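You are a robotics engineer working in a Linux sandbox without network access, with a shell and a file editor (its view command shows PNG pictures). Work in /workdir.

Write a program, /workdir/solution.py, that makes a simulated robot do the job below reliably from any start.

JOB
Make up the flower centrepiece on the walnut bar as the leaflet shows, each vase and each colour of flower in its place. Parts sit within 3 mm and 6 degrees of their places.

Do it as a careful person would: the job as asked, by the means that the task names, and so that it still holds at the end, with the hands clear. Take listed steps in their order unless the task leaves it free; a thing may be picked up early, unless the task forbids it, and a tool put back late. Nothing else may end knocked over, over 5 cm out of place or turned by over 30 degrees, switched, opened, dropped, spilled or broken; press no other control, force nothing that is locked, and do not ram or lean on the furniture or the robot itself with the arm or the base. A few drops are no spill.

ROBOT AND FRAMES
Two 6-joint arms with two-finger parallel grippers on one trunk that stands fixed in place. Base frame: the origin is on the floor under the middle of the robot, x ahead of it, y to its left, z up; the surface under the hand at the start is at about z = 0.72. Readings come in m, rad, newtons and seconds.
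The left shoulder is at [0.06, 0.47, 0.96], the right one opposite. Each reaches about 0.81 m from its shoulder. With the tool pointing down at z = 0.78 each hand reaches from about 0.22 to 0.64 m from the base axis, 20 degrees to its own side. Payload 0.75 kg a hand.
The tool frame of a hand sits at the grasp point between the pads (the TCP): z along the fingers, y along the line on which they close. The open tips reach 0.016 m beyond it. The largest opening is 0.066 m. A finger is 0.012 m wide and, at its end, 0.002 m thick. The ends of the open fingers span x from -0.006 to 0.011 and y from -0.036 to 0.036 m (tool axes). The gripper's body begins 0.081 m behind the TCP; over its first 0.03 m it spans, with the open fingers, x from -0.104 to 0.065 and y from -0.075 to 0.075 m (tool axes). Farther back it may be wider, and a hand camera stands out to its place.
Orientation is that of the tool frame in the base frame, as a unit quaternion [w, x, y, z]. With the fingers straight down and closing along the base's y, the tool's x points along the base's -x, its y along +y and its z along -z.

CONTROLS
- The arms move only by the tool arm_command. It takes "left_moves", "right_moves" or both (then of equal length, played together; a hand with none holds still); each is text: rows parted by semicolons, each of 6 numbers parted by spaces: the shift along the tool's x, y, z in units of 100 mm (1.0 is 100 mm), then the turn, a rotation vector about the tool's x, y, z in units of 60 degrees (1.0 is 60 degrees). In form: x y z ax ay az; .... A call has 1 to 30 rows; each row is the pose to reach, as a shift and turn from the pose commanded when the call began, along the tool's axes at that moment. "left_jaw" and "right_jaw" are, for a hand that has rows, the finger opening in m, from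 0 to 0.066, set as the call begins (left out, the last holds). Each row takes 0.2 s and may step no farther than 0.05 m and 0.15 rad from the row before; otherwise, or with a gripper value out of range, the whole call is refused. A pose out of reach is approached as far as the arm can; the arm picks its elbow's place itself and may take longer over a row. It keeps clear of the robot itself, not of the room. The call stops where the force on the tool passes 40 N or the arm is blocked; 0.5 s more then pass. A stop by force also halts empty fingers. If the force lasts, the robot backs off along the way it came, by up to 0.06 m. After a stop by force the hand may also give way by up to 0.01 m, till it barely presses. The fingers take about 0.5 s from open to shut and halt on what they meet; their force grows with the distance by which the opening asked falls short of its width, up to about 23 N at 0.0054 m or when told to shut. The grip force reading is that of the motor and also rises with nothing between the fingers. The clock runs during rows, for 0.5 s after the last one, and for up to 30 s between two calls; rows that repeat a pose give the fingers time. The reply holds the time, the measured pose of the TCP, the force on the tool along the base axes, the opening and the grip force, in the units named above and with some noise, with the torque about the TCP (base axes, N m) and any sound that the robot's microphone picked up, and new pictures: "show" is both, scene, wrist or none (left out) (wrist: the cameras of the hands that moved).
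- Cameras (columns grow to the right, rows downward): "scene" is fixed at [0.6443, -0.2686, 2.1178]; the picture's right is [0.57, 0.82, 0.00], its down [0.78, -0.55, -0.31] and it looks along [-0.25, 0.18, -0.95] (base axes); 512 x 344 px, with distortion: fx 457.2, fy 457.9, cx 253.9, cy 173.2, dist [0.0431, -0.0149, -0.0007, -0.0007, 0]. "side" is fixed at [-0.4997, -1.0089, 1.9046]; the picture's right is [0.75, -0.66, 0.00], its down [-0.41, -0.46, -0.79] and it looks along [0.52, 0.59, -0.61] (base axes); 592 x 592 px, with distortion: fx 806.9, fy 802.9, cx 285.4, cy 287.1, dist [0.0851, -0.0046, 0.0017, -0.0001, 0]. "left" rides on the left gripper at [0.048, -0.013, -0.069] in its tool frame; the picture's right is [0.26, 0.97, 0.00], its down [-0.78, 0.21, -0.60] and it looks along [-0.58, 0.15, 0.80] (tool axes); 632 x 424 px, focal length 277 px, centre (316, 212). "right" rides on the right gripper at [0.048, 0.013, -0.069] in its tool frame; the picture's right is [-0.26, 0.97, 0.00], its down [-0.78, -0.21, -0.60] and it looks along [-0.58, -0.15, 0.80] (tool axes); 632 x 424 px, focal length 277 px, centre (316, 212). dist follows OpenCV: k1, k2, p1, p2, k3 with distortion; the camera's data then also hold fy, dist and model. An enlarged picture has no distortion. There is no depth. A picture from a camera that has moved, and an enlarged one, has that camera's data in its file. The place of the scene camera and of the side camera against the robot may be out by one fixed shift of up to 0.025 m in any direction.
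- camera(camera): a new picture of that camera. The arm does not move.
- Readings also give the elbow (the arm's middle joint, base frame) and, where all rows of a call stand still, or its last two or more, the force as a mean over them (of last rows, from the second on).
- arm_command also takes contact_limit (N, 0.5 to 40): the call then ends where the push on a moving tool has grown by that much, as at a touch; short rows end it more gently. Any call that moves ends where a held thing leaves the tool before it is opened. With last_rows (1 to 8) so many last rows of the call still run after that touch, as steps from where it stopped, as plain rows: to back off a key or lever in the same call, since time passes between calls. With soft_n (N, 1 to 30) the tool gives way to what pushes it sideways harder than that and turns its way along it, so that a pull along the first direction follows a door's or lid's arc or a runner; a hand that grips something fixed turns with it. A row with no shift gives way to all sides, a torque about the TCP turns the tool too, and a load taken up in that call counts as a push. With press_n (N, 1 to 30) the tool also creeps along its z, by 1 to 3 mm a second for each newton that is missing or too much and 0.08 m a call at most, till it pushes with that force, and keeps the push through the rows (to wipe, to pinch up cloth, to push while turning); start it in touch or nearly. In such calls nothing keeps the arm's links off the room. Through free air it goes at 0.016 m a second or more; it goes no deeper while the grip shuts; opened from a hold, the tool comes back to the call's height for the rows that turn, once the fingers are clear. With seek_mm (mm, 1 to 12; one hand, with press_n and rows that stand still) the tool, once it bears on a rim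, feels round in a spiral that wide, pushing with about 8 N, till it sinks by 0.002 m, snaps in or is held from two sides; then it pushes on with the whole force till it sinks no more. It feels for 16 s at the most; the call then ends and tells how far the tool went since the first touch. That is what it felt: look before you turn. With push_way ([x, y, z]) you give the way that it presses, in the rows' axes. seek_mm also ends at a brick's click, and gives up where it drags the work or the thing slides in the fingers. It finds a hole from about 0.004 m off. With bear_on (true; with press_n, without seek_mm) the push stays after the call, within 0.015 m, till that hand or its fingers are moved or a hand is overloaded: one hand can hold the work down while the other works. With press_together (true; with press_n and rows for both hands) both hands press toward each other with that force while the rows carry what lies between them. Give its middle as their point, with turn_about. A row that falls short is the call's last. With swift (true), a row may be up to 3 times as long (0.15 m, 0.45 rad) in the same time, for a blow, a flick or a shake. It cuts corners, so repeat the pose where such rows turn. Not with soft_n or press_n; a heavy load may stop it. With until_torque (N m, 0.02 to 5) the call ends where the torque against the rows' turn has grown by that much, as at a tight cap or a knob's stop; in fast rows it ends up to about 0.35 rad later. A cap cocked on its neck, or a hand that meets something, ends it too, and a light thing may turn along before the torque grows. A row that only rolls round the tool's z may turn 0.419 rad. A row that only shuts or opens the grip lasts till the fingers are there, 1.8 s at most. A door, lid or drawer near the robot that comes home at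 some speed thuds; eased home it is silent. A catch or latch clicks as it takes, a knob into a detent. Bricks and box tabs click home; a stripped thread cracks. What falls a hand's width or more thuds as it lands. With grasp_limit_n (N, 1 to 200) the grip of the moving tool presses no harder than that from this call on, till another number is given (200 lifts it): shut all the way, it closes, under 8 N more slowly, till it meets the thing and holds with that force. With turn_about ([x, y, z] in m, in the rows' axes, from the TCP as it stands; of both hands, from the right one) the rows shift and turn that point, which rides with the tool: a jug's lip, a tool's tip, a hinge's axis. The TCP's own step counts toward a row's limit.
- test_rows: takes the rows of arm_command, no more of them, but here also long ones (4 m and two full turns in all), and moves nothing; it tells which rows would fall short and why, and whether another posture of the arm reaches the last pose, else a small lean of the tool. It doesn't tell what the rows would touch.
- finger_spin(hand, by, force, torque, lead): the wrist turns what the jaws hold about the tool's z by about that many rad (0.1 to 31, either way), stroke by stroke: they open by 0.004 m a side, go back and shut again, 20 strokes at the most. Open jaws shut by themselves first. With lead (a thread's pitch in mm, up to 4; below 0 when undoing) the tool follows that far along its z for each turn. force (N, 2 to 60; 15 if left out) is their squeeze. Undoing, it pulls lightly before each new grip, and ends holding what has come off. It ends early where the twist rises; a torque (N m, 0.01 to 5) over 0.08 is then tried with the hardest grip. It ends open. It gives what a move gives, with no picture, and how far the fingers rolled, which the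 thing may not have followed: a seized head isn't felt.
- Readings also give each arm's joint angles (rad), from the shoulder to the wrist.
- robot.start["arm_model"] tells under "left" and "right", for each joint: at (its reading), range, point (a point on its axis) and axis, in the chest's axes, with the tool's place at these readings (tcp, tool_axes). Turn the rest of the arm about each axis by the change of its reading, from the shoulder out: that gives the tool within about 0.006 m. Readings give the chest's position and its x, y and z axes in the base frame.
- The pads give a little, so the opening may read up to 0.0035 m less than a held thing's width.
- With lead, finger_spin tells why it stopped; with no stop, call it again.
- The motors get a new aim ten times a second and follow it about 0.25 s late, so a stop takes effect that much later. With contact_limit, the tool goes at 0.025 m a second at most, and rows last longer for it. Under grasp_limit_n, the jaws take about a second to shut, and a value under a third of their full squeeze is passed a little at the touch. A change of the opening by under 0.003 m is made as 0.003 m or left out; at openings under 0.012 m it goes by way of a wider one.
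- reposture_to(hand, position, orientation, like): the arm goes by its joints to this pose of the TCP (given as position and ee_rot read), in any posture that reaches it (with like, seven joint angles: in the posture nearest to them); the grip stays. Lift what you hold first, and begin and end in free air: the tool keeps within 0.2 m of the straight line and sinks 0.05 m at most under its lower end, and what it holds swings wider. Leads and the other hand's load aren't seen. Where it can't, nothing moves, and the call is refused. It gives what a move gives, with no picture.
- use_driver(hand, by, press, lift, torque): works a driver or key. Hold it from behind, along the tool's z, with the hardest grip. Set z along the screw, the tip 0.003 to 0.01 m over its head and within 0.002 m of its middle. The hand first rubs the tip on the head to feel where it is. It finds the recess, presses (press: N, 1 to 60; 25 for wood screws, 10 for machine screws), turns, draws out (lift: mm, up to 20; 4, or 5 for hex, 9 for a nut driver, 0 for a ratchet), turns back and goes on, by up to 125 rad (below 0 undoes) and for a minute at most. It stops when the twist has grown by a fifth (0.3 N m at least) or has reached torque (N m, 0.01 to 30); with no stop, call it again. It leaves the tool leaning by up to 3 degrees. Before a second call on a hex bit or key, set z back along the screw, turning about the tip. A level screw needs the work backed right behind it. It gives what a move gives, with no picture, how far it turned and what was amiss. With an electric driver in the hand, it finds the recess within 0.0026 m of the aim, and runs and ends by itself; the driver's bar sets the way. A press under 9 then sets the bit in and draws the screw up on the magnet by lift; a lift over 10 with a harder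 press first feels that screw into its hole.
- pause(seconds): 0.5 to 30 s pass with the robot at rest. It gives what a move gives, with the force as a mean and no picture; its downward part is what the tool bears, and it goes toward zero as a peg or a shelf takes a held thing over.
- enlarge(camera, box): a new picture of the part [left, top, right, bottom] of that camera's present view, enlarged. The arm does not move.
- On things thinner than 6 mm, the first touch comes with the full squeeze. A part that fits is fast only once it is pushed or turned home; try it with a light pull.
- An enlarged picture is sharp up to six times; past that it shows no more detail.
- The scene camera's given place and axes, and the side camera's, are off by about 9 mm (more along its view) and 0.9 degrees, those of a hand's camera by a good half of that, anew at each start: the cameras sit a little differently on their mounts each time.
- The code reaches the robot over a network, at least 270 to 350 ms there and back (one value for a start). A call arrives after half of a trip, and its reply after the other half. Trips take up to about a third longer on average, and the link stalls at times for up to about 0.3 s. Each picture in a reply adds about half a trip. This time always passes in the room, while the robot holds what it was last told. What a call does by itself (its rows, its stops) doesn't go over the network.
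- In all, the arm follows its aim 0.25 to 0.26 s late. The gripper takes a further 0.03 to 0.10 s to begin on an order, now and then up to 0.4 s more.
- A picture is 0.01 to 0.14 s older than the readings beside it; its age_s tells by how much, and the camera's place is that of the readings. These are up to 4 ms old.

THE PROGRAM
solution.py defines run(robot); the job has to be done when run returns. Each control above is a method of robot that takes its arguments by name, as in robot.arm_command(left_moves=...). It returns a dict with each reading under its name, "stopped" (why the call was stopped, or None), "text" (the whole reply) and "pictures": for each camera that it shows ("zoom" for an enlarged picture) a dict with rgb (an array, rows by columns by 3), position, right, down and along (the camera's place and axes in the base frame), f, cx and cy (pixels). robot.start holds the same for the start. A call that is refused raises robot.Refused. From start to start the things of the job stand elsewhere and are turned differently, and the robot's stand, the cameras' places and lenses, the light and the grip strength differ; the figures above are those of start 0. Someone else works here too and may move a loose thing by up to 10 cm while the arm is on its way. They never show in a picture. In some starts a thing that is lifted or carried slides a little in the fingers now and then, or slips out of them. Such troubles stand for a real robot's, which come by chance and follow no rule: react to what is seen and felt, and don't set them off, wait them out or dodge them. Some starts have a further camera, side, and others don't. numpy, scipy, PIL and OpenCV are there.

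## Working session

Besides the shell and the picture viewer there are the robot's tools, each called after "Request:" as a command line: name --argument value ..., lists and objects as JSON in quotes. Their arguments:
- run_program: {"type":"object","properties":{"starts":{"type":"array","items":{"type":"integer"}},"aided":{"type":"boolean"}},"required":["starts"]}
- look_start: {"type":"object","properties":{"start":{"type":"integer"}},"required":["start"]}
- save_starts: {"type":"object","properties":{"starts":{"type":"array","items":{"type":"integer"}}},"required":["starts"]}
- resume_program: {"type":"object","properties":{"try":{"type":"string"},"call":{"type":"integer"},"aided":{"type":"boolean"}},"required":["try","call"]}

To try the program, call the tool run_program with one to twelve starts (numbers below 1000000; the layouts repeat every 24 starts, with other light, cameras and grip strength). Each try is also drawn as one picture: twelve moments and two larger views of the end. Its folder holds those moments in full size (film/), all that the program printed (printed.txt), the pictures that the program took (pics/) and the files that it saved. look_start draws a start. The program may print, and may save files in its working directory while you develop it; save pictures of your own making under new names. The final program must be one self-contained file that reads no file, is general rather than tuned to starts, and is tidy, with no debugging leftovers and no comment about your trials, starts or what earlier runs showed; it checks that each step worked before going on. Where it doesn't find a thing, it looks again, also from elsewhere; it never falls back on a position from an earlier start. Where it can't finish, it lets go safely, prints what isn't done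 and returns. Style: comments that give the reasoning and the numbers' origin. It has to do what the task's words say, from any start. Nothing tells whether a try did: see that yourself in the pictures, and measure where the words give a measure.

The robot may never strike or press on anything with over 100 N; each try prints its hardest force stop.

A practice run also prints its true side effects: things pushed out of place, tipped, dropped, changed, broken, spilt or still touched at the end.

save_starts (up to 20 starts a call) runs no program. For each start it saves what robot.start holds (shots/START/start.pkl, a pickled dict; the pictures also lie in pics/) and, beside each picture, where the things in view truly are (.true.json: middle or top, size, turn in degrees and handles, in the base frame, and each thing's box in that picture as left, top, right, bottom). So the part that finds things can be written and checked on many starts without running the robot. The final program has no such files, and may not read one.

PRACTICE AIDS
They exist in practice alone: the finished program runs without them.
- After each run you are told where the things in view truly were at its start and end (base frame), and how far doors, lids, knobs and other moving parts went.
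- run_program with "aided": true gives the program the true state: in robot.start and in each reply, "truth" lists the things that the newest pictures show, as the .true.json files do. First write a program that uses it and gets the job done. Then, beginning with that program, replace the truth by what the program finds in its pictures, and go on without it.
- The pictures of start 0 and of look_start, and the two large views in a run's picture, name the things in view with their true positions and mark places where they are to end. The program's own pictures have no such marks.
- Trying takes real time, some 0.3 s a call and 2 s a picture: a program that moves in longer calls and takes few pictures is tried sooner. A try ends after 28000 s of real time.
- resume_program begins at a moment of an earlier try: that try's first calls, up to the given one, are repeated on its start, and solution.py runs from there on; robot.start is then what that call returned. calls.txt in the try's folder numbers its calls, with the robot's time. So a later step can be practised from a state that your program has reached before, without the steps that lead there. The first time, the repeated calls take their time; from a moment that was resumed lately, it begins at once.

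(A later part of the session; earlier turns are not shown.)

View /workdir/v/m.png

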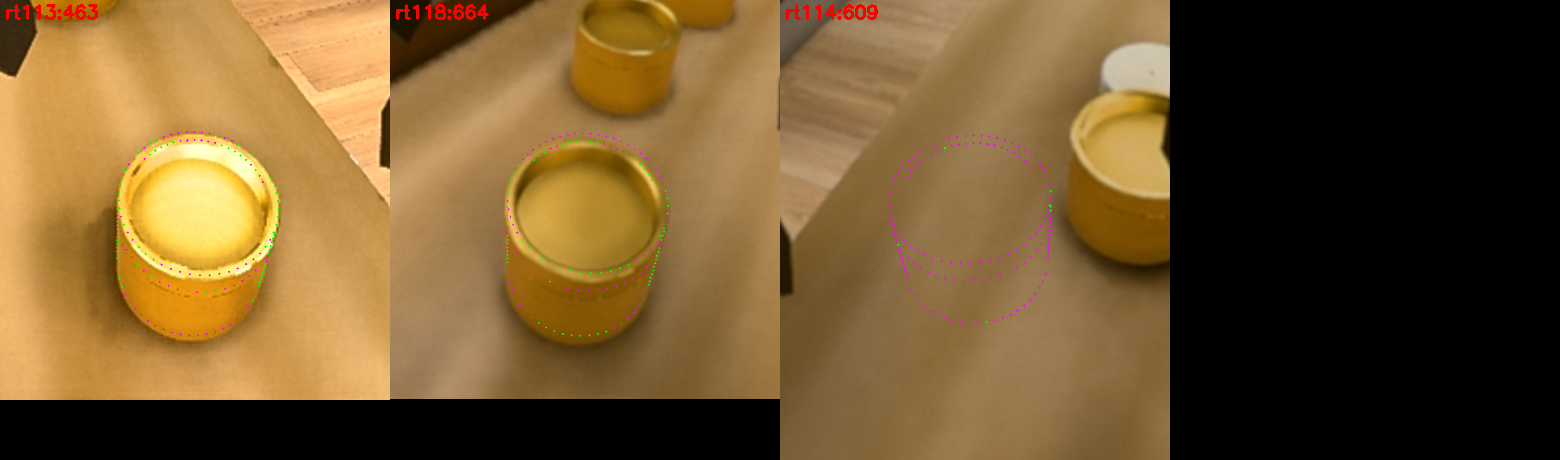

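```bash
cd /workdir && ls && wc -l src/*.py && diff -r src src_033
```

```text
build.py
dev.py
ex
harness.py
mont.py
ov.pkl
pics
runs
shots
solution.py
src
src_025
src_027
src_028
src_029
src_030
src_031
src_032
src_033
start0
stats.py
v
   106 src/a_head.py
   281 src/b_arm.py
   224 src/c_view.py
   117 src/d_things.py
   229 src/e_parts.py
    98 src/f_calib.py
   255 src/g_survey.py
   159 src/h_plan.py
   215 src/i_table.py
   514 src/j_skills.py
   543 src/k_job.py
  2741 total
diff -r src/j_skills.py src_033/j_skills.py
200,201c200
<         # A flat hand does not see the foot, and the width alone puts a vase up to 0.015 too far.
<         self.locate(part, [arm.look()] + [first] * (twice or grasp.pitch > 50), [part])
---
>         self.locate(part, [arm.look()] + [first] * twice, [part])
```

```bash
cd /workdir && cat build.py && cat src/a_head.py src/b_arm.py
```

```text
import glob,sys,re
src=''.join(open(f).read() for f in sorted(glob.glob('/workdir/src/[a-y]_*.py')))
mode=sys.argv[1] if len(sys.argv)>1 else 'dev'
if mode=='final':
    src=''.join(l for l in src.splitlines(True) if not l.rstrip().endswith('#DBG'))
else:
    if len(sys.argv)>2: src+=open(sys.argv[2]).read()
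    src+=open('/workdir/harness.py').read()
compile(src,'solution.py','exec')
open('/workdir/solution.py','w').write(src); print(len(src.splitlines()),'lines')
"""Make up the flower centrepiece on the walnut bar.

The leaflet's steps, in order: three tall vases, four short vases, three candle cups, three
tealights, then the red, the yellow and the white flowers.

The sockets leave half a millimetre of play, far less than the error of the arms' readings, so
the program first calibrates both arms and all cameras on the bar, whose shape is known.  Parts
are found by the scene camera, measured again by the hand that takes them, and watched from the
side by the other hand while they go in.  What one hand cannot both take and place goes to the
other by way of the table or, a flower, in the air.  Each part is measured once it has been let
go, and the whole work again at the end; what sits badly is set anew, what has fallen is sought.

Everything is measured in the same way: a model's outline is pulled onto the edges in pictures,
and the share of its points that then lie within a pixel of an edge tells whether the thing is
there.  That share is 0.8 to 1 for a thing in plain view, and about a half by chance.

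The file runs from the bottom up: arms, pictures, things, calibration, the view from above,
planning, moving about, taking and placing, and last the job.  Lengths are in metres and angles
in radians, unless degrees are named.  Sockets count from 0 here, and from 1 in what is printed.
"""
import collections
import copy
import itertools

import cv2
import numpy as np
from scipy.linalg import block_diag
from scipy.spatial.transform import Rotation

UP = np.array([0.0, 0.0, 1.0])
TABLE = 0.72  # the calibration ties the world frame to the table top at this height


class Setback(Exception):
    """A step did not work out; the job looks at the table again and makes a new plan."""


class Replan(Exception):
    """What has just been measured is not as the plan assumed."""


def unit(v):
    return v / np.maximum(np.linalg.norm(v, axis=-1, keepdims=True), 1e-12)


def norm(v):
    return np.linalg.norm(v, axis=-1)


def turn(axis, angle):
    """Rotation matrices about coordinate axis 0, 1 or 2, for one angle or an array of them."""
    angle = np.asarray(angle, float)
    i, j = (axis + 1) % 3, (axis + 2) % 3
    m = np.zeros(angle.shape + (3, 3))
    m[..., axis, axis] = 1
    m[..., i, i] = m[..., j, j] = np.cos(angle)
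    m[..., j, i] = np.sin(angle)
    m[..., i, j] = -m[..., j, i]
    return m


def from_rotvec(v):
    return cv2.Rodrigues(np.asarray(v, float))[0]


def to_rotvec(m):
    return Rotation.from_matrix(m).as_rotvec()


def frame_about(axis):
    """A right-handed frame whose z is the given axis; the identity for an upright one."""
    swing = np.cross(UP, axis)
    if norm(swing) < 1e-9:
        return np.eye(3) if axis[2] > 0 else turn(0, np.pi)
    return from_rotvec(unit(swing) * np.arctan2(norm(swing), axis[2]))


def angle_between(a, b):
    return np.arccos(np.clip(np.sum(unit(a) * unit(b), -1), -1, 1))


def tool_axes(heading, pitch):
    """Fingers down, then raised by pitch toward the heading; the hand's camera is underneath."""
    return turn(2, heading) @ turn(1, np.pi - np.asarray(pitch))


def bearing_of(v):
    return np.arctan2(v[..., 1], v[..., 0])


def grid(*axes):
    """All combinations of the given values, one to a row."""
    return np.stack(np.meshgrid(*axes, indexing="ij"), -1).reshape(-1, len(axes))


def ring(count):
    """Points round the level unit circle, none of them on an axis."""
    a = (np.arange(count) + 0.3) * 2 * np.pi / count
    return np.stack([np.cos(a), np.sin(a), 0 * a], 1)


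def sphere(count):
    """Directions spread evenly along a spiral, each turned from the last by the golden angle."""
    rises, turns = np.linspace(1, -1, count), 2.39996 * np.arange(count)
    out = np.sqrt(1 - rises ** 2)
    return np.stack([out * np.cos(turns), out * np.sin(turns), rises], 1)


# ---------------------------------------------------------------------------------- the arms

# Link lengths as robot.start["arm_model"] gives them; the upper arm is cranked by 0.05955.
UPPER, CRANK = np.hypot(0.3, 0.05955), np.arctan2(0.05955, 0.3)
FOREARM, HAND = 0.3, 0.19974
# The joint ranges used: inside the arm's own, and away from the two singular postures
# (elbow stretched at CRANK, wrist straight at 0), where the controller would swing.
JOINT_LOW = np.array([-2.0, -1.5, 0.42, -2.9, 0.18, -2.9])
JOINT_HIGH = np.array([2.0, 1.17, 2.95, 2.9, 2.08, 2.9])
# No joint is ever aimed beyond these, which lie just inside the ranges of the arm's model.
JOINT_ENDS = np.array([[-3.03, -1.8, 0.25, -3.03, -1.8, -3.03], [3.03, 1.21, 3.09, 3.03, 2.18, 3.03]])
# A soft joint comes to rest off its aim: it sags under the weight beyond it, and friction holds it
# anywhere within a band.  Fitted to the readings, each as a fixed part and a part per metre of lever.
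SAG = np.array([[0, 0.0006, 0.0041, 0, 0, 0], [0, 0.0347, 0.016, 0.1035, 0.0735, 0]])
HALF_BAND = np.array([[0.0049, 0.0026, 0, 0.0027, 0.0016, 0.0059], [0, 0.0193, 0.026, 0, 0.0317, 0]])
JAW_MAX = 0.066
# Spread expected of: six joint zeros, the shoulder's place, the camera's place and its aim.
CALIBRATION_SPREAD = np.array([0.012] * 3 + [0.05] * 3 + [0.004] * 3 + [0.006] * 3 + [0.01] * 3)


def links(q):
    """Elbow, wrist and TCP (from the shoulder) and the tool's axes, for one or many postures."""
    waist = turn(2, q[..., 0])
    elbow = (waist @ turn(1, q[..., 1] + CRANK))[..., 2] * UPPER
    forearm = waist @ turn(1, q[..., 1] + q[..., 2])
    wrist = elbow + forearm[..., 2] * FOREARM
    axes = forearm @ turn(2, q[..., 3]) @ turn(1, q[..., 4]) @ turn(2, q[..., 5])
    return elbow, wrist, wrist + axes[..., 2] * HAND, axes


def reach_to(wrist):
    """The first three joints that put the wrist there, elbow up; stretched if it is too far."""
    out = np.hypot(wrist[..., 0], wrist[..., 1])
    cos = np.clip((np.sum(wrist ** 2, -1) - UPPER ** 2 - FOREARM ** 2) / (2 * UPPER * FOREARM), -1, 1)
    bend = np.arccos(cos)
    lean = np.arctan2(out, wrist[..., 2]) - np.arctan2(FOREARM * np.sin(bend), UPPER + FOREARM * cos)
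    return np.stack([bearing_of(wrist), lean - CRANK, bend + CRANK], -1)


def levers(q):
    """The lever that the weight has on each joint in one posture."""
    elbow, wrist, tcp, _ = links(q)
    hand = 0.45 * wrist + 0.55 * tcp
    out = turn(2, q[0])[:, 0]
    rolled = turn(2, q[0]) @ turn(1, q[1] + q[2]) @ turn(2, q[3])
    twist = np.cross(UP, hand - wrist) @ rolled
    return np.array([0, (elbow + wrist + hand) @ out / 2, (hand + 0.6 * wrist - 1.6 * elbow) @ out / 1.3,
                     twist[2], twist[1], 0])


class Arm:
    """One arm.  Poses and postures here are true ones: the readings plus the calibration."""

    def __init__(self, robot, side):
        self.robot, self.side = robot, side
        model = robot.start["arm_model"][side]
        self.mount = np.add(robot.start["chest position"], model["point"][1])
        self.out = 1 if side == "left" else -1  # the sign of y on this arm's side
        self.mirror = np.array([-self.out, 1, 1, -self.out, 1, -self.out], float)
        self.calibration = np.zeros(15)
        self.held = None  # the part in the fingers
        self.grasp = None  # how it lies there
        self.read(robot.start)
        self.jaw = JAW_MAX
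        self.aim = self.joints.copy()  # the joint readings last commanded
        self.aim_known = False
        self.lead = np.zeros(6)  # where the aim lies in each joint's band: -1 to 1
        self.trim = np.zeros((6, 2))  # what has been learned of each joint's sag and band
        self.doubt = np.tile(np.diag([0.004, 0.002]) ** 2, (6, 1, 1))  # and its covariance

    def read(self, reply):
        """Take in the readings.  The joint angles are coarse, so the pose reading refines them."""
        w, x, y, z = reply[self.side + "_ee_rot"]
        axes = Rotation.from_quat([x, y, z, w]).as_matrix()
        q = np.array(reply[self.side + "_joint angles"])[[0, 1, 3, 4, 5, 6]] * self.mirror
        _, _, tcp, turned = links(q + np.vstack([np.zeros(6), 1e-5 * np.eye(6)]))
        # Errors in units of the readings' steadiness: 0.1 mm, 0.7 mrad, and 0.6 mrad a joint.
        error = np.hstack([(tcp + self.mount - reply[self.side + "_position"]) / 1e-4,
                           to_rotvec(turned @ axes.T) / 7e-4])
        slope = (error[1:] - error[0]).T / 1e-5
        self.joints = q - np.linalg.solve(slope.T @ slope + np.eye(6) / 6e-4 ** 2, slope.T @ error[0])
        self.width = reply[self.side + "_grip_width"]

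    @property
    def shoulder(self):
        return self.mount + self.calibration[6:9]

    @property
    def q(self):
        return self.joints + self.calibration[:6]

    def pose(self, q=None):
        _, _, tcp, axes = links(self.q if q is None else q)
        return tcp + self.shoulder, axes

    def lowest_tip(self):
        tcp, axes = self.pose()
        return tcp[2] + (hand_points(self.width)[:12] @ axes[2]).min()

    def hold(self, part):
        """Note how the part lies in the fingers."""
        tcp, axes = self.pose()
        self.held, self.grasp.foot, self.grasp.axis = part, (part.foot - tcp) @ axes, part.axis @ axes

    def carried(self):
        """The held part, brought up to date with the hand's pose."""
        tcp, axes = self.pose()
        self.held.foot, self.held.axis = tcp + axes @ self.grasp.foot, axes @ self.grasp.axis
        return self.held

    def solve(self, tcp, axes):
        """The posture for a pose (or for arrays of poses), with the wrist bent the usual way."""
        first = reach_to(tcp - axes[..., 2] * HAND - self.shoulder)
        m = np.swapaxes(turn(2, first[..., 0]) @ turn(1, first[..., 1] + first[..., 2]), -1, -2) @ axes
        last = [np.arctan2(m[..., 1, 2], m[..., 0, 2]), np.arccos(np.clip(m[..., 2, 2], -1, 1)),
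                np.arctan2(m[..., 2, 1], -m[..., 2, 0])]
        return np.concatenate([first, np.stack(last, -1)], -1)

    def room(self, q):
        """How far the posture is inside the ranges used; below zero it is not to be taken."""
        q = q - self.calibration[:6]
        return np.minimum(q - JOINT_LOW, JOINT_HIGH - q).min(-1)

    def settle_at(self, q):
        """Go to a posture by the one absolute command, after which the aim is known exactly."""
        self.aim = q - self.calibration[:6]
        _, _, tcp, axes = links(self.aim)
        x, y, z, w = Rotation.from_matrix(axes).as_quat()
        self.read(self.robot.reposture_to(
            hand=self.side, position=(tcp + self.mount).tolist(), orientation=[w, x, y, z],
            like=np.insert(self.aim * self.mirror, 2, 0.0).tolist()))
        self.lead, self.aim_known = np.zeros(6), True

    def send(self, aims, jaw=None, **options):
        """Command joint readings, one to a row; steps near a row's 0.05 and 0.15 rad are split."""
        rows = [self.aim]
        for aim in np.clip(aims, *JOINT_ENDS):
            _, _, tcp, axes = links(np.array([rows[-1], aim]))
            count = int(max(norm(tcp[1] - tcp[0]) / 0.042, norm(to_rotvec(axes[0].T @ axes[1])) / 0.125,
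                            abs(aim - rows[-1]).max() / 0.2)) + 1
            rows += list(np.linspace(rows[-1], aim, count + 1)[1:])
        if jaw is not None:
            self.jaw = float(np.clip(jaw, 0, JAW_MAX))
            options[self.side + "_jaw"] = self.jaw
        for first in range(1, len(rows), 30):
            _, _, tcp, axes = links(np.array(rows[first - 1:first + 30]))
            moves = np.hstack([(tcp[1:] - tcp[0]) @ axes[0] / 0.1,
                               to_rotvec(axes[0].T @ axes[1:]) / (np.pi / 3)])
            options[self.side + "_moves"] = ";".join(" ".join("%.6f" % v for v in row) for row in moves)
            reply = self.robot.arm_command(**options)
            self.read(reply)
            self.aim = rows[min(first + 29, len(rows) - 1)]
            if reply["stopped"] or "out of reach" in reply["text"]:
                note("STOP", self.side, reply["text"].splitlines()[-1])  #DBG
                # A stop makes the measured pose the commanded one; a row that fell short leaves
                # the aim where the arm was last able to go.
                self.lead, self.aim_known = np.zeros(6), False
                self.aim = self.joints - (0 if reply["stopped"] else self.give(self.q))
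                raise Setback("the %s arm stopped: %s" % (self.side, reply["stopped"] or "out of reach"))
        return reply

    def give(self, q):
        """By how much the readings will differ from the aim in this posture, with the present lead."""
        lever = levers(q)
        band = HALF_BAND[0] + HALF_BAND[1] * abs(lever) + self.trim[:, 1]
        return SAG[0] + SAG[1] * lever + self.trim[:, 0] - self.lead * band

    def follow(self, path, free=True, **options):
        """Follow postures.  A joint that has to move is led by its friction; one that has not is
        aimed at the middle of its band, where nothing shakes it loose."""
        start = last = self.q
        self.lead, aims = np.zeros(6), []
        for q in path:
            moves = abs(q - last) > 0.0007
            self.lead = np.where(moves, np.sign(q - last), self.lead)
            last = np.where(moves, q, last)
            aims.append(q - self.calibration[:6] - self.give(q))
        reply = self.send(aims, **options)
        self.doubt += np.diag([0.0008, 0.0004]) ** 2 + np.diag([0.008, 0.002]) ** 2 * min(norm(last - start), 1)
        if free:  # nothing was touched, so the miss tells of the joints that moved (a Kalman step)
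            seen = np.stack([abs(self.lead), -self.lead], 1)
            spread = np.einsum("jab,jb->ja", self.doubt, seen)
            gain = spread / (np.sum(spread * seen, 1, keepdims=True) + 0.0018 ** 2)
            self.trim += gain * np.clip(self.q - path[-1], -0.02, 0.02)[:, None]
            self.trim = np.clip(self.trim, [-0.04, -0.003], [0.04, 0.004])
            self.trim[0, 0] = 0  # the waist's axis is upright
            self.doubt -= gain[:, :, None] * spread[:, None]
        return reply

    def line(self, tcp, axes, step):
        """Postures along the straight line from the present pose, slowing down at its end."""
        here, turned = self.pose()
        swing = to_rotvec(turned.T @ axes)
        count = int(max(norm(tcp - here), 0.2 * norm(swing)) / step) + 1
        share = np.r_[np.arange(1, count) / count, 1 - 0.3 / count, 1] if count > 1 else np.ones(1)
        path = self.solve(here + share[:, None] * (tcp - here),
                          turned @ Rotation.from_rotvec(share[:, None] * swing).as_matrix())
        if self.room(path[-1]) < -0.16 or abs(np.diff(np.vstack([self.q, path]), axis=0)).max() > 0.7:
            raise Setback("the %s arm cannot follow the line" % self.side)
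        return list(path)

    def way_back(self, distance):
        """Postures from here on that draw the fingers back along their axis, as far as the arm can."""
        tcp, axes = self.pose()
        path = self.solve(tcp - np.outer(np.linspace(0, distance, 9)[1:], axes[:, 2]), np.broadcast_to(axes, (8, 3, 3)))
        path = np.vstack([self.q, path])
        able = (self.room(path[1:]) > -0.2) & (abs(np.diff(path, axis=0)).max(1) < 0.7)
        return path[:1 + np.cumprod(able).sum()]

    def glide(self, tcp, axes, step=0.008, **options):
        return self.follow(self.line(tcp, axes, step), **options)

    def shifted(self, point, shifts, joints=(1, 1, 1)):
        """Postures that shift a point of the tool (given in its axes) a little, by the chosen ones
        of waist, shoulder and elbow alone.  Every joint moves in small jumps, so the fewer the better."""
        tcp, axes = self.pose(self.q + 1e-4 * np.eye(4, 6, -1))
        places = tcp + axes @ point
        slope = (places[1:] - places[0]).T / 1e-4 * joints
        steps = np.linalg.solve(slope.T @ slope + 0.0005 * np.eye(3), slope.T @ np.transpose(shifts)).T
        return list(self.q + np.pad(steps, ((0, 0), (0, 3))))

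    def home_in(self, tcp, axes, within=0.001, point=np.zeros(3), tries=10):
        """Bring a point of the tool to where it lies at this pose; tells whether that worked.

        within is the miss allowed: one number, or three for outward, sideways and upward.
        """
        goal = tcp + axes @ point
        for left in range(tries, -1, -1):
            here, turned = self.pose()
            miss = goal - here - turned @ point
            off = abs(miss @ turn(2, self.q[0])) > within
            aimed = norm(to_rotvec(turned.T @ axes)) < (0.016 if 2 * left > tries else 0.03)
            if left == 0 or aimed and not off.any():
                return not off.any()
            in_plane = off[0] | off[2]
            self.follow(self.shifted(point, [miss], (off[1], in_plane, in_plane)) if aimed else [self.solve(tcp, axes)])

    def look(self, point=None, size=None):
        """A picture from rest; enlarged to show that much around a point, if one is given."""
        if point is None:
            reply = self.robot.arm_command(**{self.side + "_moves": "0 0 0 0 0 0", "show": "wrist"})
            self.read(reply)
            self.view = View(reply["pictures"][self.side], self)
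            return self.view
        self.read(self.robot.pause(seconds=0.5))
        self.view.joints = self.joints
        box = self.view.at(*self.view.placed(self.calibration)).box_around(point, size)
        return View(self.robot.enlarge(camera=self.side, box=box)["pictures"]["zoom"], self)

    def set_jaw(self, width, **options):
        """Open or shut on the spot; four rows cover the fingers' delay and travel."""
        return self.send([self.aim] * 4, jaw=width, **options)

    @staticmethod
    def swing(start, goal, count=24):
        """Postures for a long move, in which the wrist sweeps round the shoulder, short of the
        0.6 at which the elbow is stretched."""
        share = np.linspace(0, 1, count + 1)[1:]
        share = (share ** 2 * (3 - 2 * share))[:, None]
        path = start + share * (goal - start)
        _, wrist, _, _ = links(np.array([start, goal]))
        ends = np.stack([np.hypot(wrist[:, 0], wrist[:, 1]), wrist[:, 2]], 1)
        out, height = (ends[0] + share * (ends[1] - ends[0])).T
        out = np.minimum(out, np.sqrt(np.maximum(max(0.595, norm(wrist).max()) ** 2 - height ** 2, 0.01)))
        path[:, :3] = reach_to(np.stack([out * np.cos(path[:, 0]), out * np.sin(path[:, 0]), height], 1))
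        return path

    def raised(self, q, height):
        """Postures from q straight up to that height of the TCP, drawn in where the reach ends."""
        tcp, axes = self.pose(q)
        lifts = np.linspace(0, max(height - tcp[2], 0), int(max(height - tcp[2], 0) / 0.02) + 2)
        wrist = tcp + lifts[:, None] * UP - axes[:, 2] * HAND - self.shoulder
        most = np.sqrt(max(0.598, norm(wrist[0])) ** 2 - wrist[:, 2] ** 2)
        wrist[:, :2] *= np.minimum(most / norm(wrist[:, :2]), 1)[:, None]
        return self.solve(wrist + axes[:, 2] * HAND + self.shoulder, np.broadcast_to(axes, (len(lifts), 3, 3)))

    def parked(self):
        """Folded beside the shoulder, out of the scene camera's way and the other arm's."""
        return self.solve(self.mount + [0.17, 0.02 * self.out, 0.14], tool_axes(0.1 * self.out, 0.1))
```

```bash
cd /workdir && cat src/j_skills.py | head -290
```

```text
# ------------------------------------------------------------------------- taking and placing

NO_SHIFT = np.zeros((1, 3))
LYING_RISE = 0.16  # the slope of a flower that lies on its foot and on the rim of its head
EMPTY = 0.0005  # fingers that read less than this have nothing between them, not even a stem
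CLEAR_TILT = 0.018  # the doubt of a tilt is about 0.005 if two pictures show it, and 0.028 if one does
# A held part is in its hole if it is no farther off and tilted no more than the play and the
# measurement's error allow, with the fingertips at least that high over the rim.
IN_SOCKET, IN_RECESS = (0.0025, 0.1, -0.01), (0.0045, 0.17, 0.0015)


def around(part):
    """A few points just outside a part, to be kept in sight."""
    return np.vstack([part.foot + h * part.axis + (part.radius + 0.002) * ring(6) @ frame_about(part.axis).T
                      for h in np.linspace(part.sunk + 0.004, part.height + 0.002, 3)])


def level_shifts(most):
    steps = np.arange(-most, most + 0.0001, 0.001)
    return grid(steps, steps, [0])


def openness(view, part):
    """How much the top of a vase or cup looks like its mouth, by the edge round it and by the shade
    in it: up to 0.8 for a foot, from 1.1 for a mouth."""
    out = ring(32) @ frame_about(part.axis).T
    mouth = Outline([(part.top + part.mouth * out, np.cross(part.axis, out), out, 0, True)])
    within = part.top + np.linspace(0.3, 1, 6)[:, None, None] * (part.radius - 0.0028) * out
    dark, light = np.percentile(sample(lightness(view, 0.7), view.project(within)), [8, 92])
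    return edge_scores(view, edge_directions(view), mouth, True, NO_SHIFT)[0] / 32 + light - dark


class Worker(Workplace):
    """The single things that the hands can do with a part, each checked by pictures."""

    def find_in_vase(self, views, part):
        """Search the poses that a flower can have with its foot on the bottom of its vase."""
        upright = part.at(self.seat("flower", part.place).foot, UP)

        def possible(flower, shifts):
            ends = flower.foot + np.outer([0, BORE_DEPTH], flower.axis) - upright.foot
            return norm((ends + shifts[:, None])[..., :2]).max(1) < STEM_PLAY + 0.002
        return self.search_tips(views, upright, BORE_DEPTH, 0.18, level_shifts(0.006), possible)

    def slide_along(self, seen, views, spread):
        """A stem looks the same all along, so a measured flower is also tried farther up and down."""
        part = seen.part
        if part.kind != "flower":
            return seen
        shifts = np.outer(np.arange(-0.028, 0.0281, 0.001), part.axis)
        shift = shifts[np.argmax(sum(
            edge_scores(view, edge_directions(view, max(1.0, 0.0005 * view.scale(part.middle))),
                        part.outline(view.eye), True, shifts, 0.35) for view in views))]
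        if norm(shift) < 0.0015:
            return seen
        note("slide along", 1000 * shift @ part.axis)  #DBG
        return better(seen, self.measure(part.at(part.foot + shift, part.axis), views, spread))

    def locate(self, part, views, group):
        """Measure a part at rest.  Its group shares the error that the scene camera left."""
        found = self.search(views, [group], level_shifts(0.014))
        seen, tip = found[group.index(part)], 0.002 if part.axis[2] == 1 else 0.03
        if part.kind == "flower" and part.place is not None:
            seen = self.find_in_vase(views, part)
        elif part.kind == "flower" and not part.stray:  # from above only its head was seen, and it leans by 3 degrees
            seen, tip = self.search_tips(views, seen, HEART_HEIGHT, 0.075, level_shifts(0.004)), 0.03
        spread = [0.003, 0.003, 0.0007, tip, tip]
        measured = self.measure(seen, views, spread)
        if part.stray:
            measured = self.slide_along(better(measured, self.measure(part, views, spread, WIDE)), views, spread)
        share, seen, _ = measured
        if share < 0.55:
            self.missed.append(part)
            part.lost = True
            raise Setback("the %s is not where it was" % part.kind)
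        note("locate", (1000 * (seen.foot - part.foot)).round(1), share)  #DBG
        for known, moved in zip(group, found):
            known.foot = moved.foot
        part.foot, part.axis = seen.foot, seen.axis

    def find_stray(self, part, above, point):
        """Measure a part that has fallen any way round, where a picture from above has its colour."""
        arm = min(self.arms, key=lambda arm: norm(point - arm.shoulder))
        bearing = bearing_of(point - arm.shoulder)
        reach = part.height - 0.01 if part.kind == "flower" else 0.06  # how far it may extend from there
        targets = point + np.vstack([0.7 * reach * ring(8), np.outer([0, 0, 0.5, 1], reach * UP)])
        unknown = [Box(point, np.eye(3), [0.8 * reach, 0.8 * reach, reach])]
        views = [self.watch(arm, targets, bearing + aside, 0.75, unknown) for aside in (-0.65, 0.65)]
        part = self.fit_stray(part, above, point, views)
        return self.right_way_round(part, views) if part and part.mouth else part

    def right_way_round(self, part, views):
        """Which end of a fallen vase or cup is the open one shows only from an end."""
        def awkward(way):
            offset = part.middle - way[0].shoulder
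            return way[1].axis @ (offset - UP) + norm(offset)
        self.parts.append(part)  # it hides its own far end
        try:
            for arm, end in sorted(itertools.product(self.arms, [part, part.flipped()]), key=awkward)[:3]:
                face = end.top + 0.003 * end.axis + 0.7 * end.radius * ring(8) @ frame_about(end.axis).T
                view = self.watch(arm, face, bearing_of(end.axis), 0.4 + 0.6 * abs(end.axis[2]))
                if (unit(view.eye - end.top) @ end.axis > 0.3 and view.inside(view.project(face), 12).all()
                        and self.hidden_from(view, end)(face).mean() < 0.3):
                    end = self.measure(end, views + [view], [0.003] * 3 + [0.03] * 2).part
                    note("NB mouth", openness(view, end))  #DBG
                    return end if openness(view, end) > 0.97 else end.flipped()
        finally:
            self.parts.remove(part)
        note("NB no end seen")  #DBG
        return part

    def resting_poses(self, part, above, point):
        """The part in all directions, its coloured middle on the ray from above through the point,
        each time as low on that ray as it can lie."""
        height = part.height - HEAD_HEIGHT / 2 if part.kind == "flower" else part.height / 2
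        ray = np.array([on_level(above, point, z) for z in np.arange(TABLE + 0.14, TABLE, -0.003)])
        under = [thing for thing in self.things() if thing.distance(ray).min() < part.height]
        for axis in sphere(3000 if part.kind == "flower" else 1200):
            points = ray[:, None] + part_points(part.at(-height * axis, axis))[::2]
            gap = np.minimum(points[..., 2] - TABLE, nearest(under, points) if under else 1.0).min(1)
            for level in np.flatnonzero((gap[:-1] > -0.003) & (gap[1:] <= -0.003)):
                yield part.at(ray[level] - height * axis, axis)

    @staticmethod
    def level_poses(part, above, point):
        """The part standing either way up or lying all round, on the table and on the bar."""
        flower = part.kind == "flower"
        height = 0.09 if flower else part.height / 2
        lying = unit(ring(120 if flower else 72) + flower * LYING_RISE * UP)
        for axis, floor in itertools.product([UP, -UP, *lying], (TABLE, BAR_TOP)):
            lowest = part_points(part.at(-height * axis, axis))[:, 2].min()
            yield part.at(on_level(above, point, floor - lowest) - height * axis, axis)

    def has_room(self, part):
        """Whether a part can lie so: not in the table or in another part, and in the bar or the
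        block only with an end that fits their holes.  The block's box is up to 0.008 too large."""
        points = part_points(part)
        heights = (points - part.foot) @ part.axis
        body = points[(heights > 0.035) & ((heights < part.height - 0.025) | (part.kind == "flower"))]
        return (points[:, 2].min() > TABLE - 0.005 and nearest(self.parts, points).min() > -0.002
                and nearest([self.bar, self.block or self.bar], body).min(initial=0) > -0.008)

    def likely_poses(self, part, above, point, views, step):
        """Five level poses and five others, all unlike, that a coarse search favours."""
        flower = part.kind == "flower"
        thick = copy.copy(part)
        thick.radius = max(part.radius, 0.004)  # a thicker stem is harder to miss
        around_level = level_shifts(0.016 if flower else 0.009) * step / 0.001
        near = np.arange(-3, 4) * step
        sinks = np.outer(np.arange(-0.003, 0.004 if flower else 0.017, 0.003), unit(point - above.eye))  # into a socket
        around_resting = (grid(near, near, [0]) + sinks[:, None]).reshape(-1, 3)
        likely = []
        for poses, shifts in ((self.level_poses, around_level), (self.resting_poses, around_resting)):
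            count = len(likely) + 5
            for found, in self.ranking(views, [[pose] for pose in poses(thick, above, point)], shifts, coarse=step):
                apart = [norm(found.foot - other.foot) + norm(found.top - other.top) for other in likely]
                if len(likely) < count and min(apart, default=1) > 0.018:
                    likely.append(part.at(found.foot, found.axis))
        return likely

    def fit_stray(self, part, above, point, views):
        """Measure the likeliest of the poses that a fallen part can have near the point."""
        snap("stray", self, part, above, point, views)  #DBG
        flower = part.kind == "flower"
        telling = [view.by_green() if flower else view for view in views + [above]]
        step, spread = 0.003 if flower else 0.002, [0.003] * 3 + [0.05] * 2
        shifts = grid(*[np.arange(-2, 3) * step / 2] * 3)
        fits = [self.measure(self.search_tips(telling[:-1], start, part.height / 2, 0.1, shifts), views, spread)
                for start in self.likely_poses(part, above, point, telling, step)]
        _S['fits'] = fits  #DBG
        seen = better(Measured(0, part, 1), *[fit for fit in fits if self.has_room(fit.part)])
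        if flower:
            seen = self.slide_along(seen, views, spread)
        else:
            seen = better(seen, self.measure(seen.part.flipped(), views, spread, WIDE))
        note("NB stray", part.kind, seen.part.middle.round(3), seen.part.axis.round(2), seen.share)  #DBG
        # An empty socket passes for a cup, and any straight edge for a stem, but for their colours.
        shares = colour_shares(views + [above], seen.part)
        colour = max((colour for kind, colour in missing(self.parts) if kind == part.kind), key=shares.get)
        if shares[colour] > 0.3:
            seen.part.colour = colour
        return seen.part if seen.share > (0.66 if shares[colour] > 0.15 else 0.85) else None

    def take(self, part, grasp, heading):
        """Look at a part from above, measure it again from close by, grip it and lift it clear."""
        arm = grasp.arm
        # One picture tells little of a thin stem or a fallen part, so the first is from another side.
        twice = part.kind == "flower" or part.stray
        expected = grasp.merits(part, grasp.opening, self.things(part)).max()
        first = self.watch(arm, around(part), heading + twice * np.pi / 2, 0.9)
        self.locate(part, [first], [p for p in self.parts if p is part or p.place is None and part.place is None
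                                    and not p.stray and not part.stray and norm(p.foot - part.foot) < 0.13])
        merit, heading = best_heading(grasp.merits(part, grasp.opening, self.things(part)))
        note("take", part.kind, grasp.name, np.degrees(heading).round(), merit)  #DBG
        if merit < 0.5 * max(expected, 0):
            raise Replan()
        self.come_near(part, grasp, heading)
        # A flat hand does not see the foot, and the width alone puts a vase up to 0.015 too far.
        self.locate(part, [arm.look()] + [first] * (twice or grasp.pitch > 50), [part])
        self.close_on(part, grasp, heading)
        for rider in self.parts:
            rider.lost |= part.mouth > 0 and not rider.mouth and rider.place is not None and rider.place == part.place
        part.place, part.stray = None, False
        self.set_bar(self.bar)
        tcp, axes = arm.pose()
        arm.glide(tcp + part.way_out(), axes, 0.005, free=not part.sunk)
        part.sunk = 0.0

    def come_near(self, part, grasp, heading):
        tcp, axes = grasp.pose(part.foot, heading, part.axis)
        self.travel(grasp.arm, grasp.arm.solve(tcp - BACK_OFF * axes[:, 2], axes), jaw=grasp.opening)

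    def close_on(self, part, grasp, heading):
        """Go the last stretch along the fingers and shut them; their opening tells whether they have it."""
        arm = grasp.arm
        tcp, axes = grasp.pose(part.foot, heading, part.axis)
        arm.home_in(tcp - 0.8 * BACK_OFF * axes[:, 2], axes, 0.002, tries=3)
        arm.glide(tcp, axes, 0.006)
        arm.home_in(tcp, axes, 0.0012)
        arm.set_jaw(0)
        note("shut", (1000 * (arm.pose()[0] - tcp) @ axes).round(1), arm.width)  #DBG
        arm.grasp = copy.copy(grasp)
        if not max(grasp.thickness - 0.0045, EMPTY) < arm.width < grasp.thickness + 0.003:  # the pads give by 0.0035
            self.back_off(arm, grasp.opening)
            raise Setback("the fingers did not close on the %s" % part.kind)
        arm.hold(part)
        arm.grasp.foot[1] -= (arm.grasp.foot + grasp.height * arm.grasp.axis)[1]  # the fingers centre it

    @staticmethod
    def back_off(arm, opening):
        arm.set_jaw(opening)
        arm.follow(arm.way_back(BACK_OFF))

    def both_views(self, arm, part):
        middle = part.foot + (part.sunk + min((part.height - part.sunk) / 2, 0.04)) * part.axis
        return [arm.look(), self.other(arm).look(middle, 0.14)]

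    def check_grip(self, arm, socket=None, more=()):
        """Measure how the held part lies in the fingers, in new pictures of both hands and any more
        and, if a socket is near, against the bar.  Tells whether it has slid."""
        views = self.both_views(arm, arm.carried()) + list(more)
        part = arm.carried()
        if arm.width < EMPTY:
            raise Setback("the %s is no longer in the fingers" % part.kind)
        if socket is not None:
            views = self.align(views, socket, part)
        spread = [0.002] * 3 + [0.03] * 2
        seen = self.measure(part, views, spread, WIDE)

        def tipped(start):  # the pads may have tipped it, a flower's narrow head by much
            most = 0.3 if part.kind == "flower" else 0.12
            start = self.search_tips(views, start, arm.grasp.height, most, 2 * level_shifts(0.001))
            found = self.measure(start, views, spread)
            # If only one picture shows a flower, any tilt along that view fits it.
            return seen if part.kind == "flower" and found.doubt > CLEAR_TILT else found
        if seen.share < 0.78:
            seen = better(seen, tipped(part))
        if seen.share < 0.75:  # it may have slid between the pads and turned about the line that joins them
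            tcp, axes = arm.pose()
            pivot = tcp + axes @ arm.grasp.pads
            turns = [from_rotvec(angle * axes[:, 1]) for angle in sorted(np.arange(-0.9, 0.91, 0.025), key=abs)]
            steps = np.arange(-0.021, 0.0211, 0.001)
            found, = self.search(views, [[part.at(pivot + r @ (part.foot - pivot), r @ part.axis)] for r in turns],
                                 grid(steps, [0], steps) @ axes.T)
            seen = better(seen, self.measure(found, views, spread), tipped(found))
        if not part.sunk:
            seen = self.slide_along(seen, views, spread)
        if seen.share < 0.5:
            raise Setback("the %s cannot be made out in the fingers" % part.kind)
        slid = norm(seen.part.foot - part.foot) > 0.004 or angle_between(seen.part.axis, part.axis) > 0.09
        part.foot, part.axis = seen.part.foot, seen.part.axis
        arm.hold(part)
        return slid

    def stand_by(self, grasp, goal, heading):
        """Bring the other hand's camera to where it sees from the side what this grasp does at the goal."""
        heights = (0.003, 0.018, 0.03) + (0.045, 0.06) * grasp.by_stem  # fingers on a stem cover the lower ones
        targets = [goal.foot + (goal.sunk + h) * UP + (goal.radius + 0.003) * ring(6) for h in heights]
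        self.watch(self.other(grasp.arm), np.vstack(targets), heading + np.pi / 2, 0.45, grasp.solids(goal, heading))

    def bring_over(self, arm, goal, heading, axis=UP):
        """Hold the part over its goal, with a gap in case it has slid down in the fingers on the way."""
        self.travel(arm, arm.solve(*arm.grasp.pose(goal.foot + (goal.sunk + 0.022) * UP, heading, axis)))
        arm.held.sunk = 0.0
        self.stand_by(arm.grasp, goal, heading)
        if self.check_grip(arm, goal.place):
            raise Replan()
```

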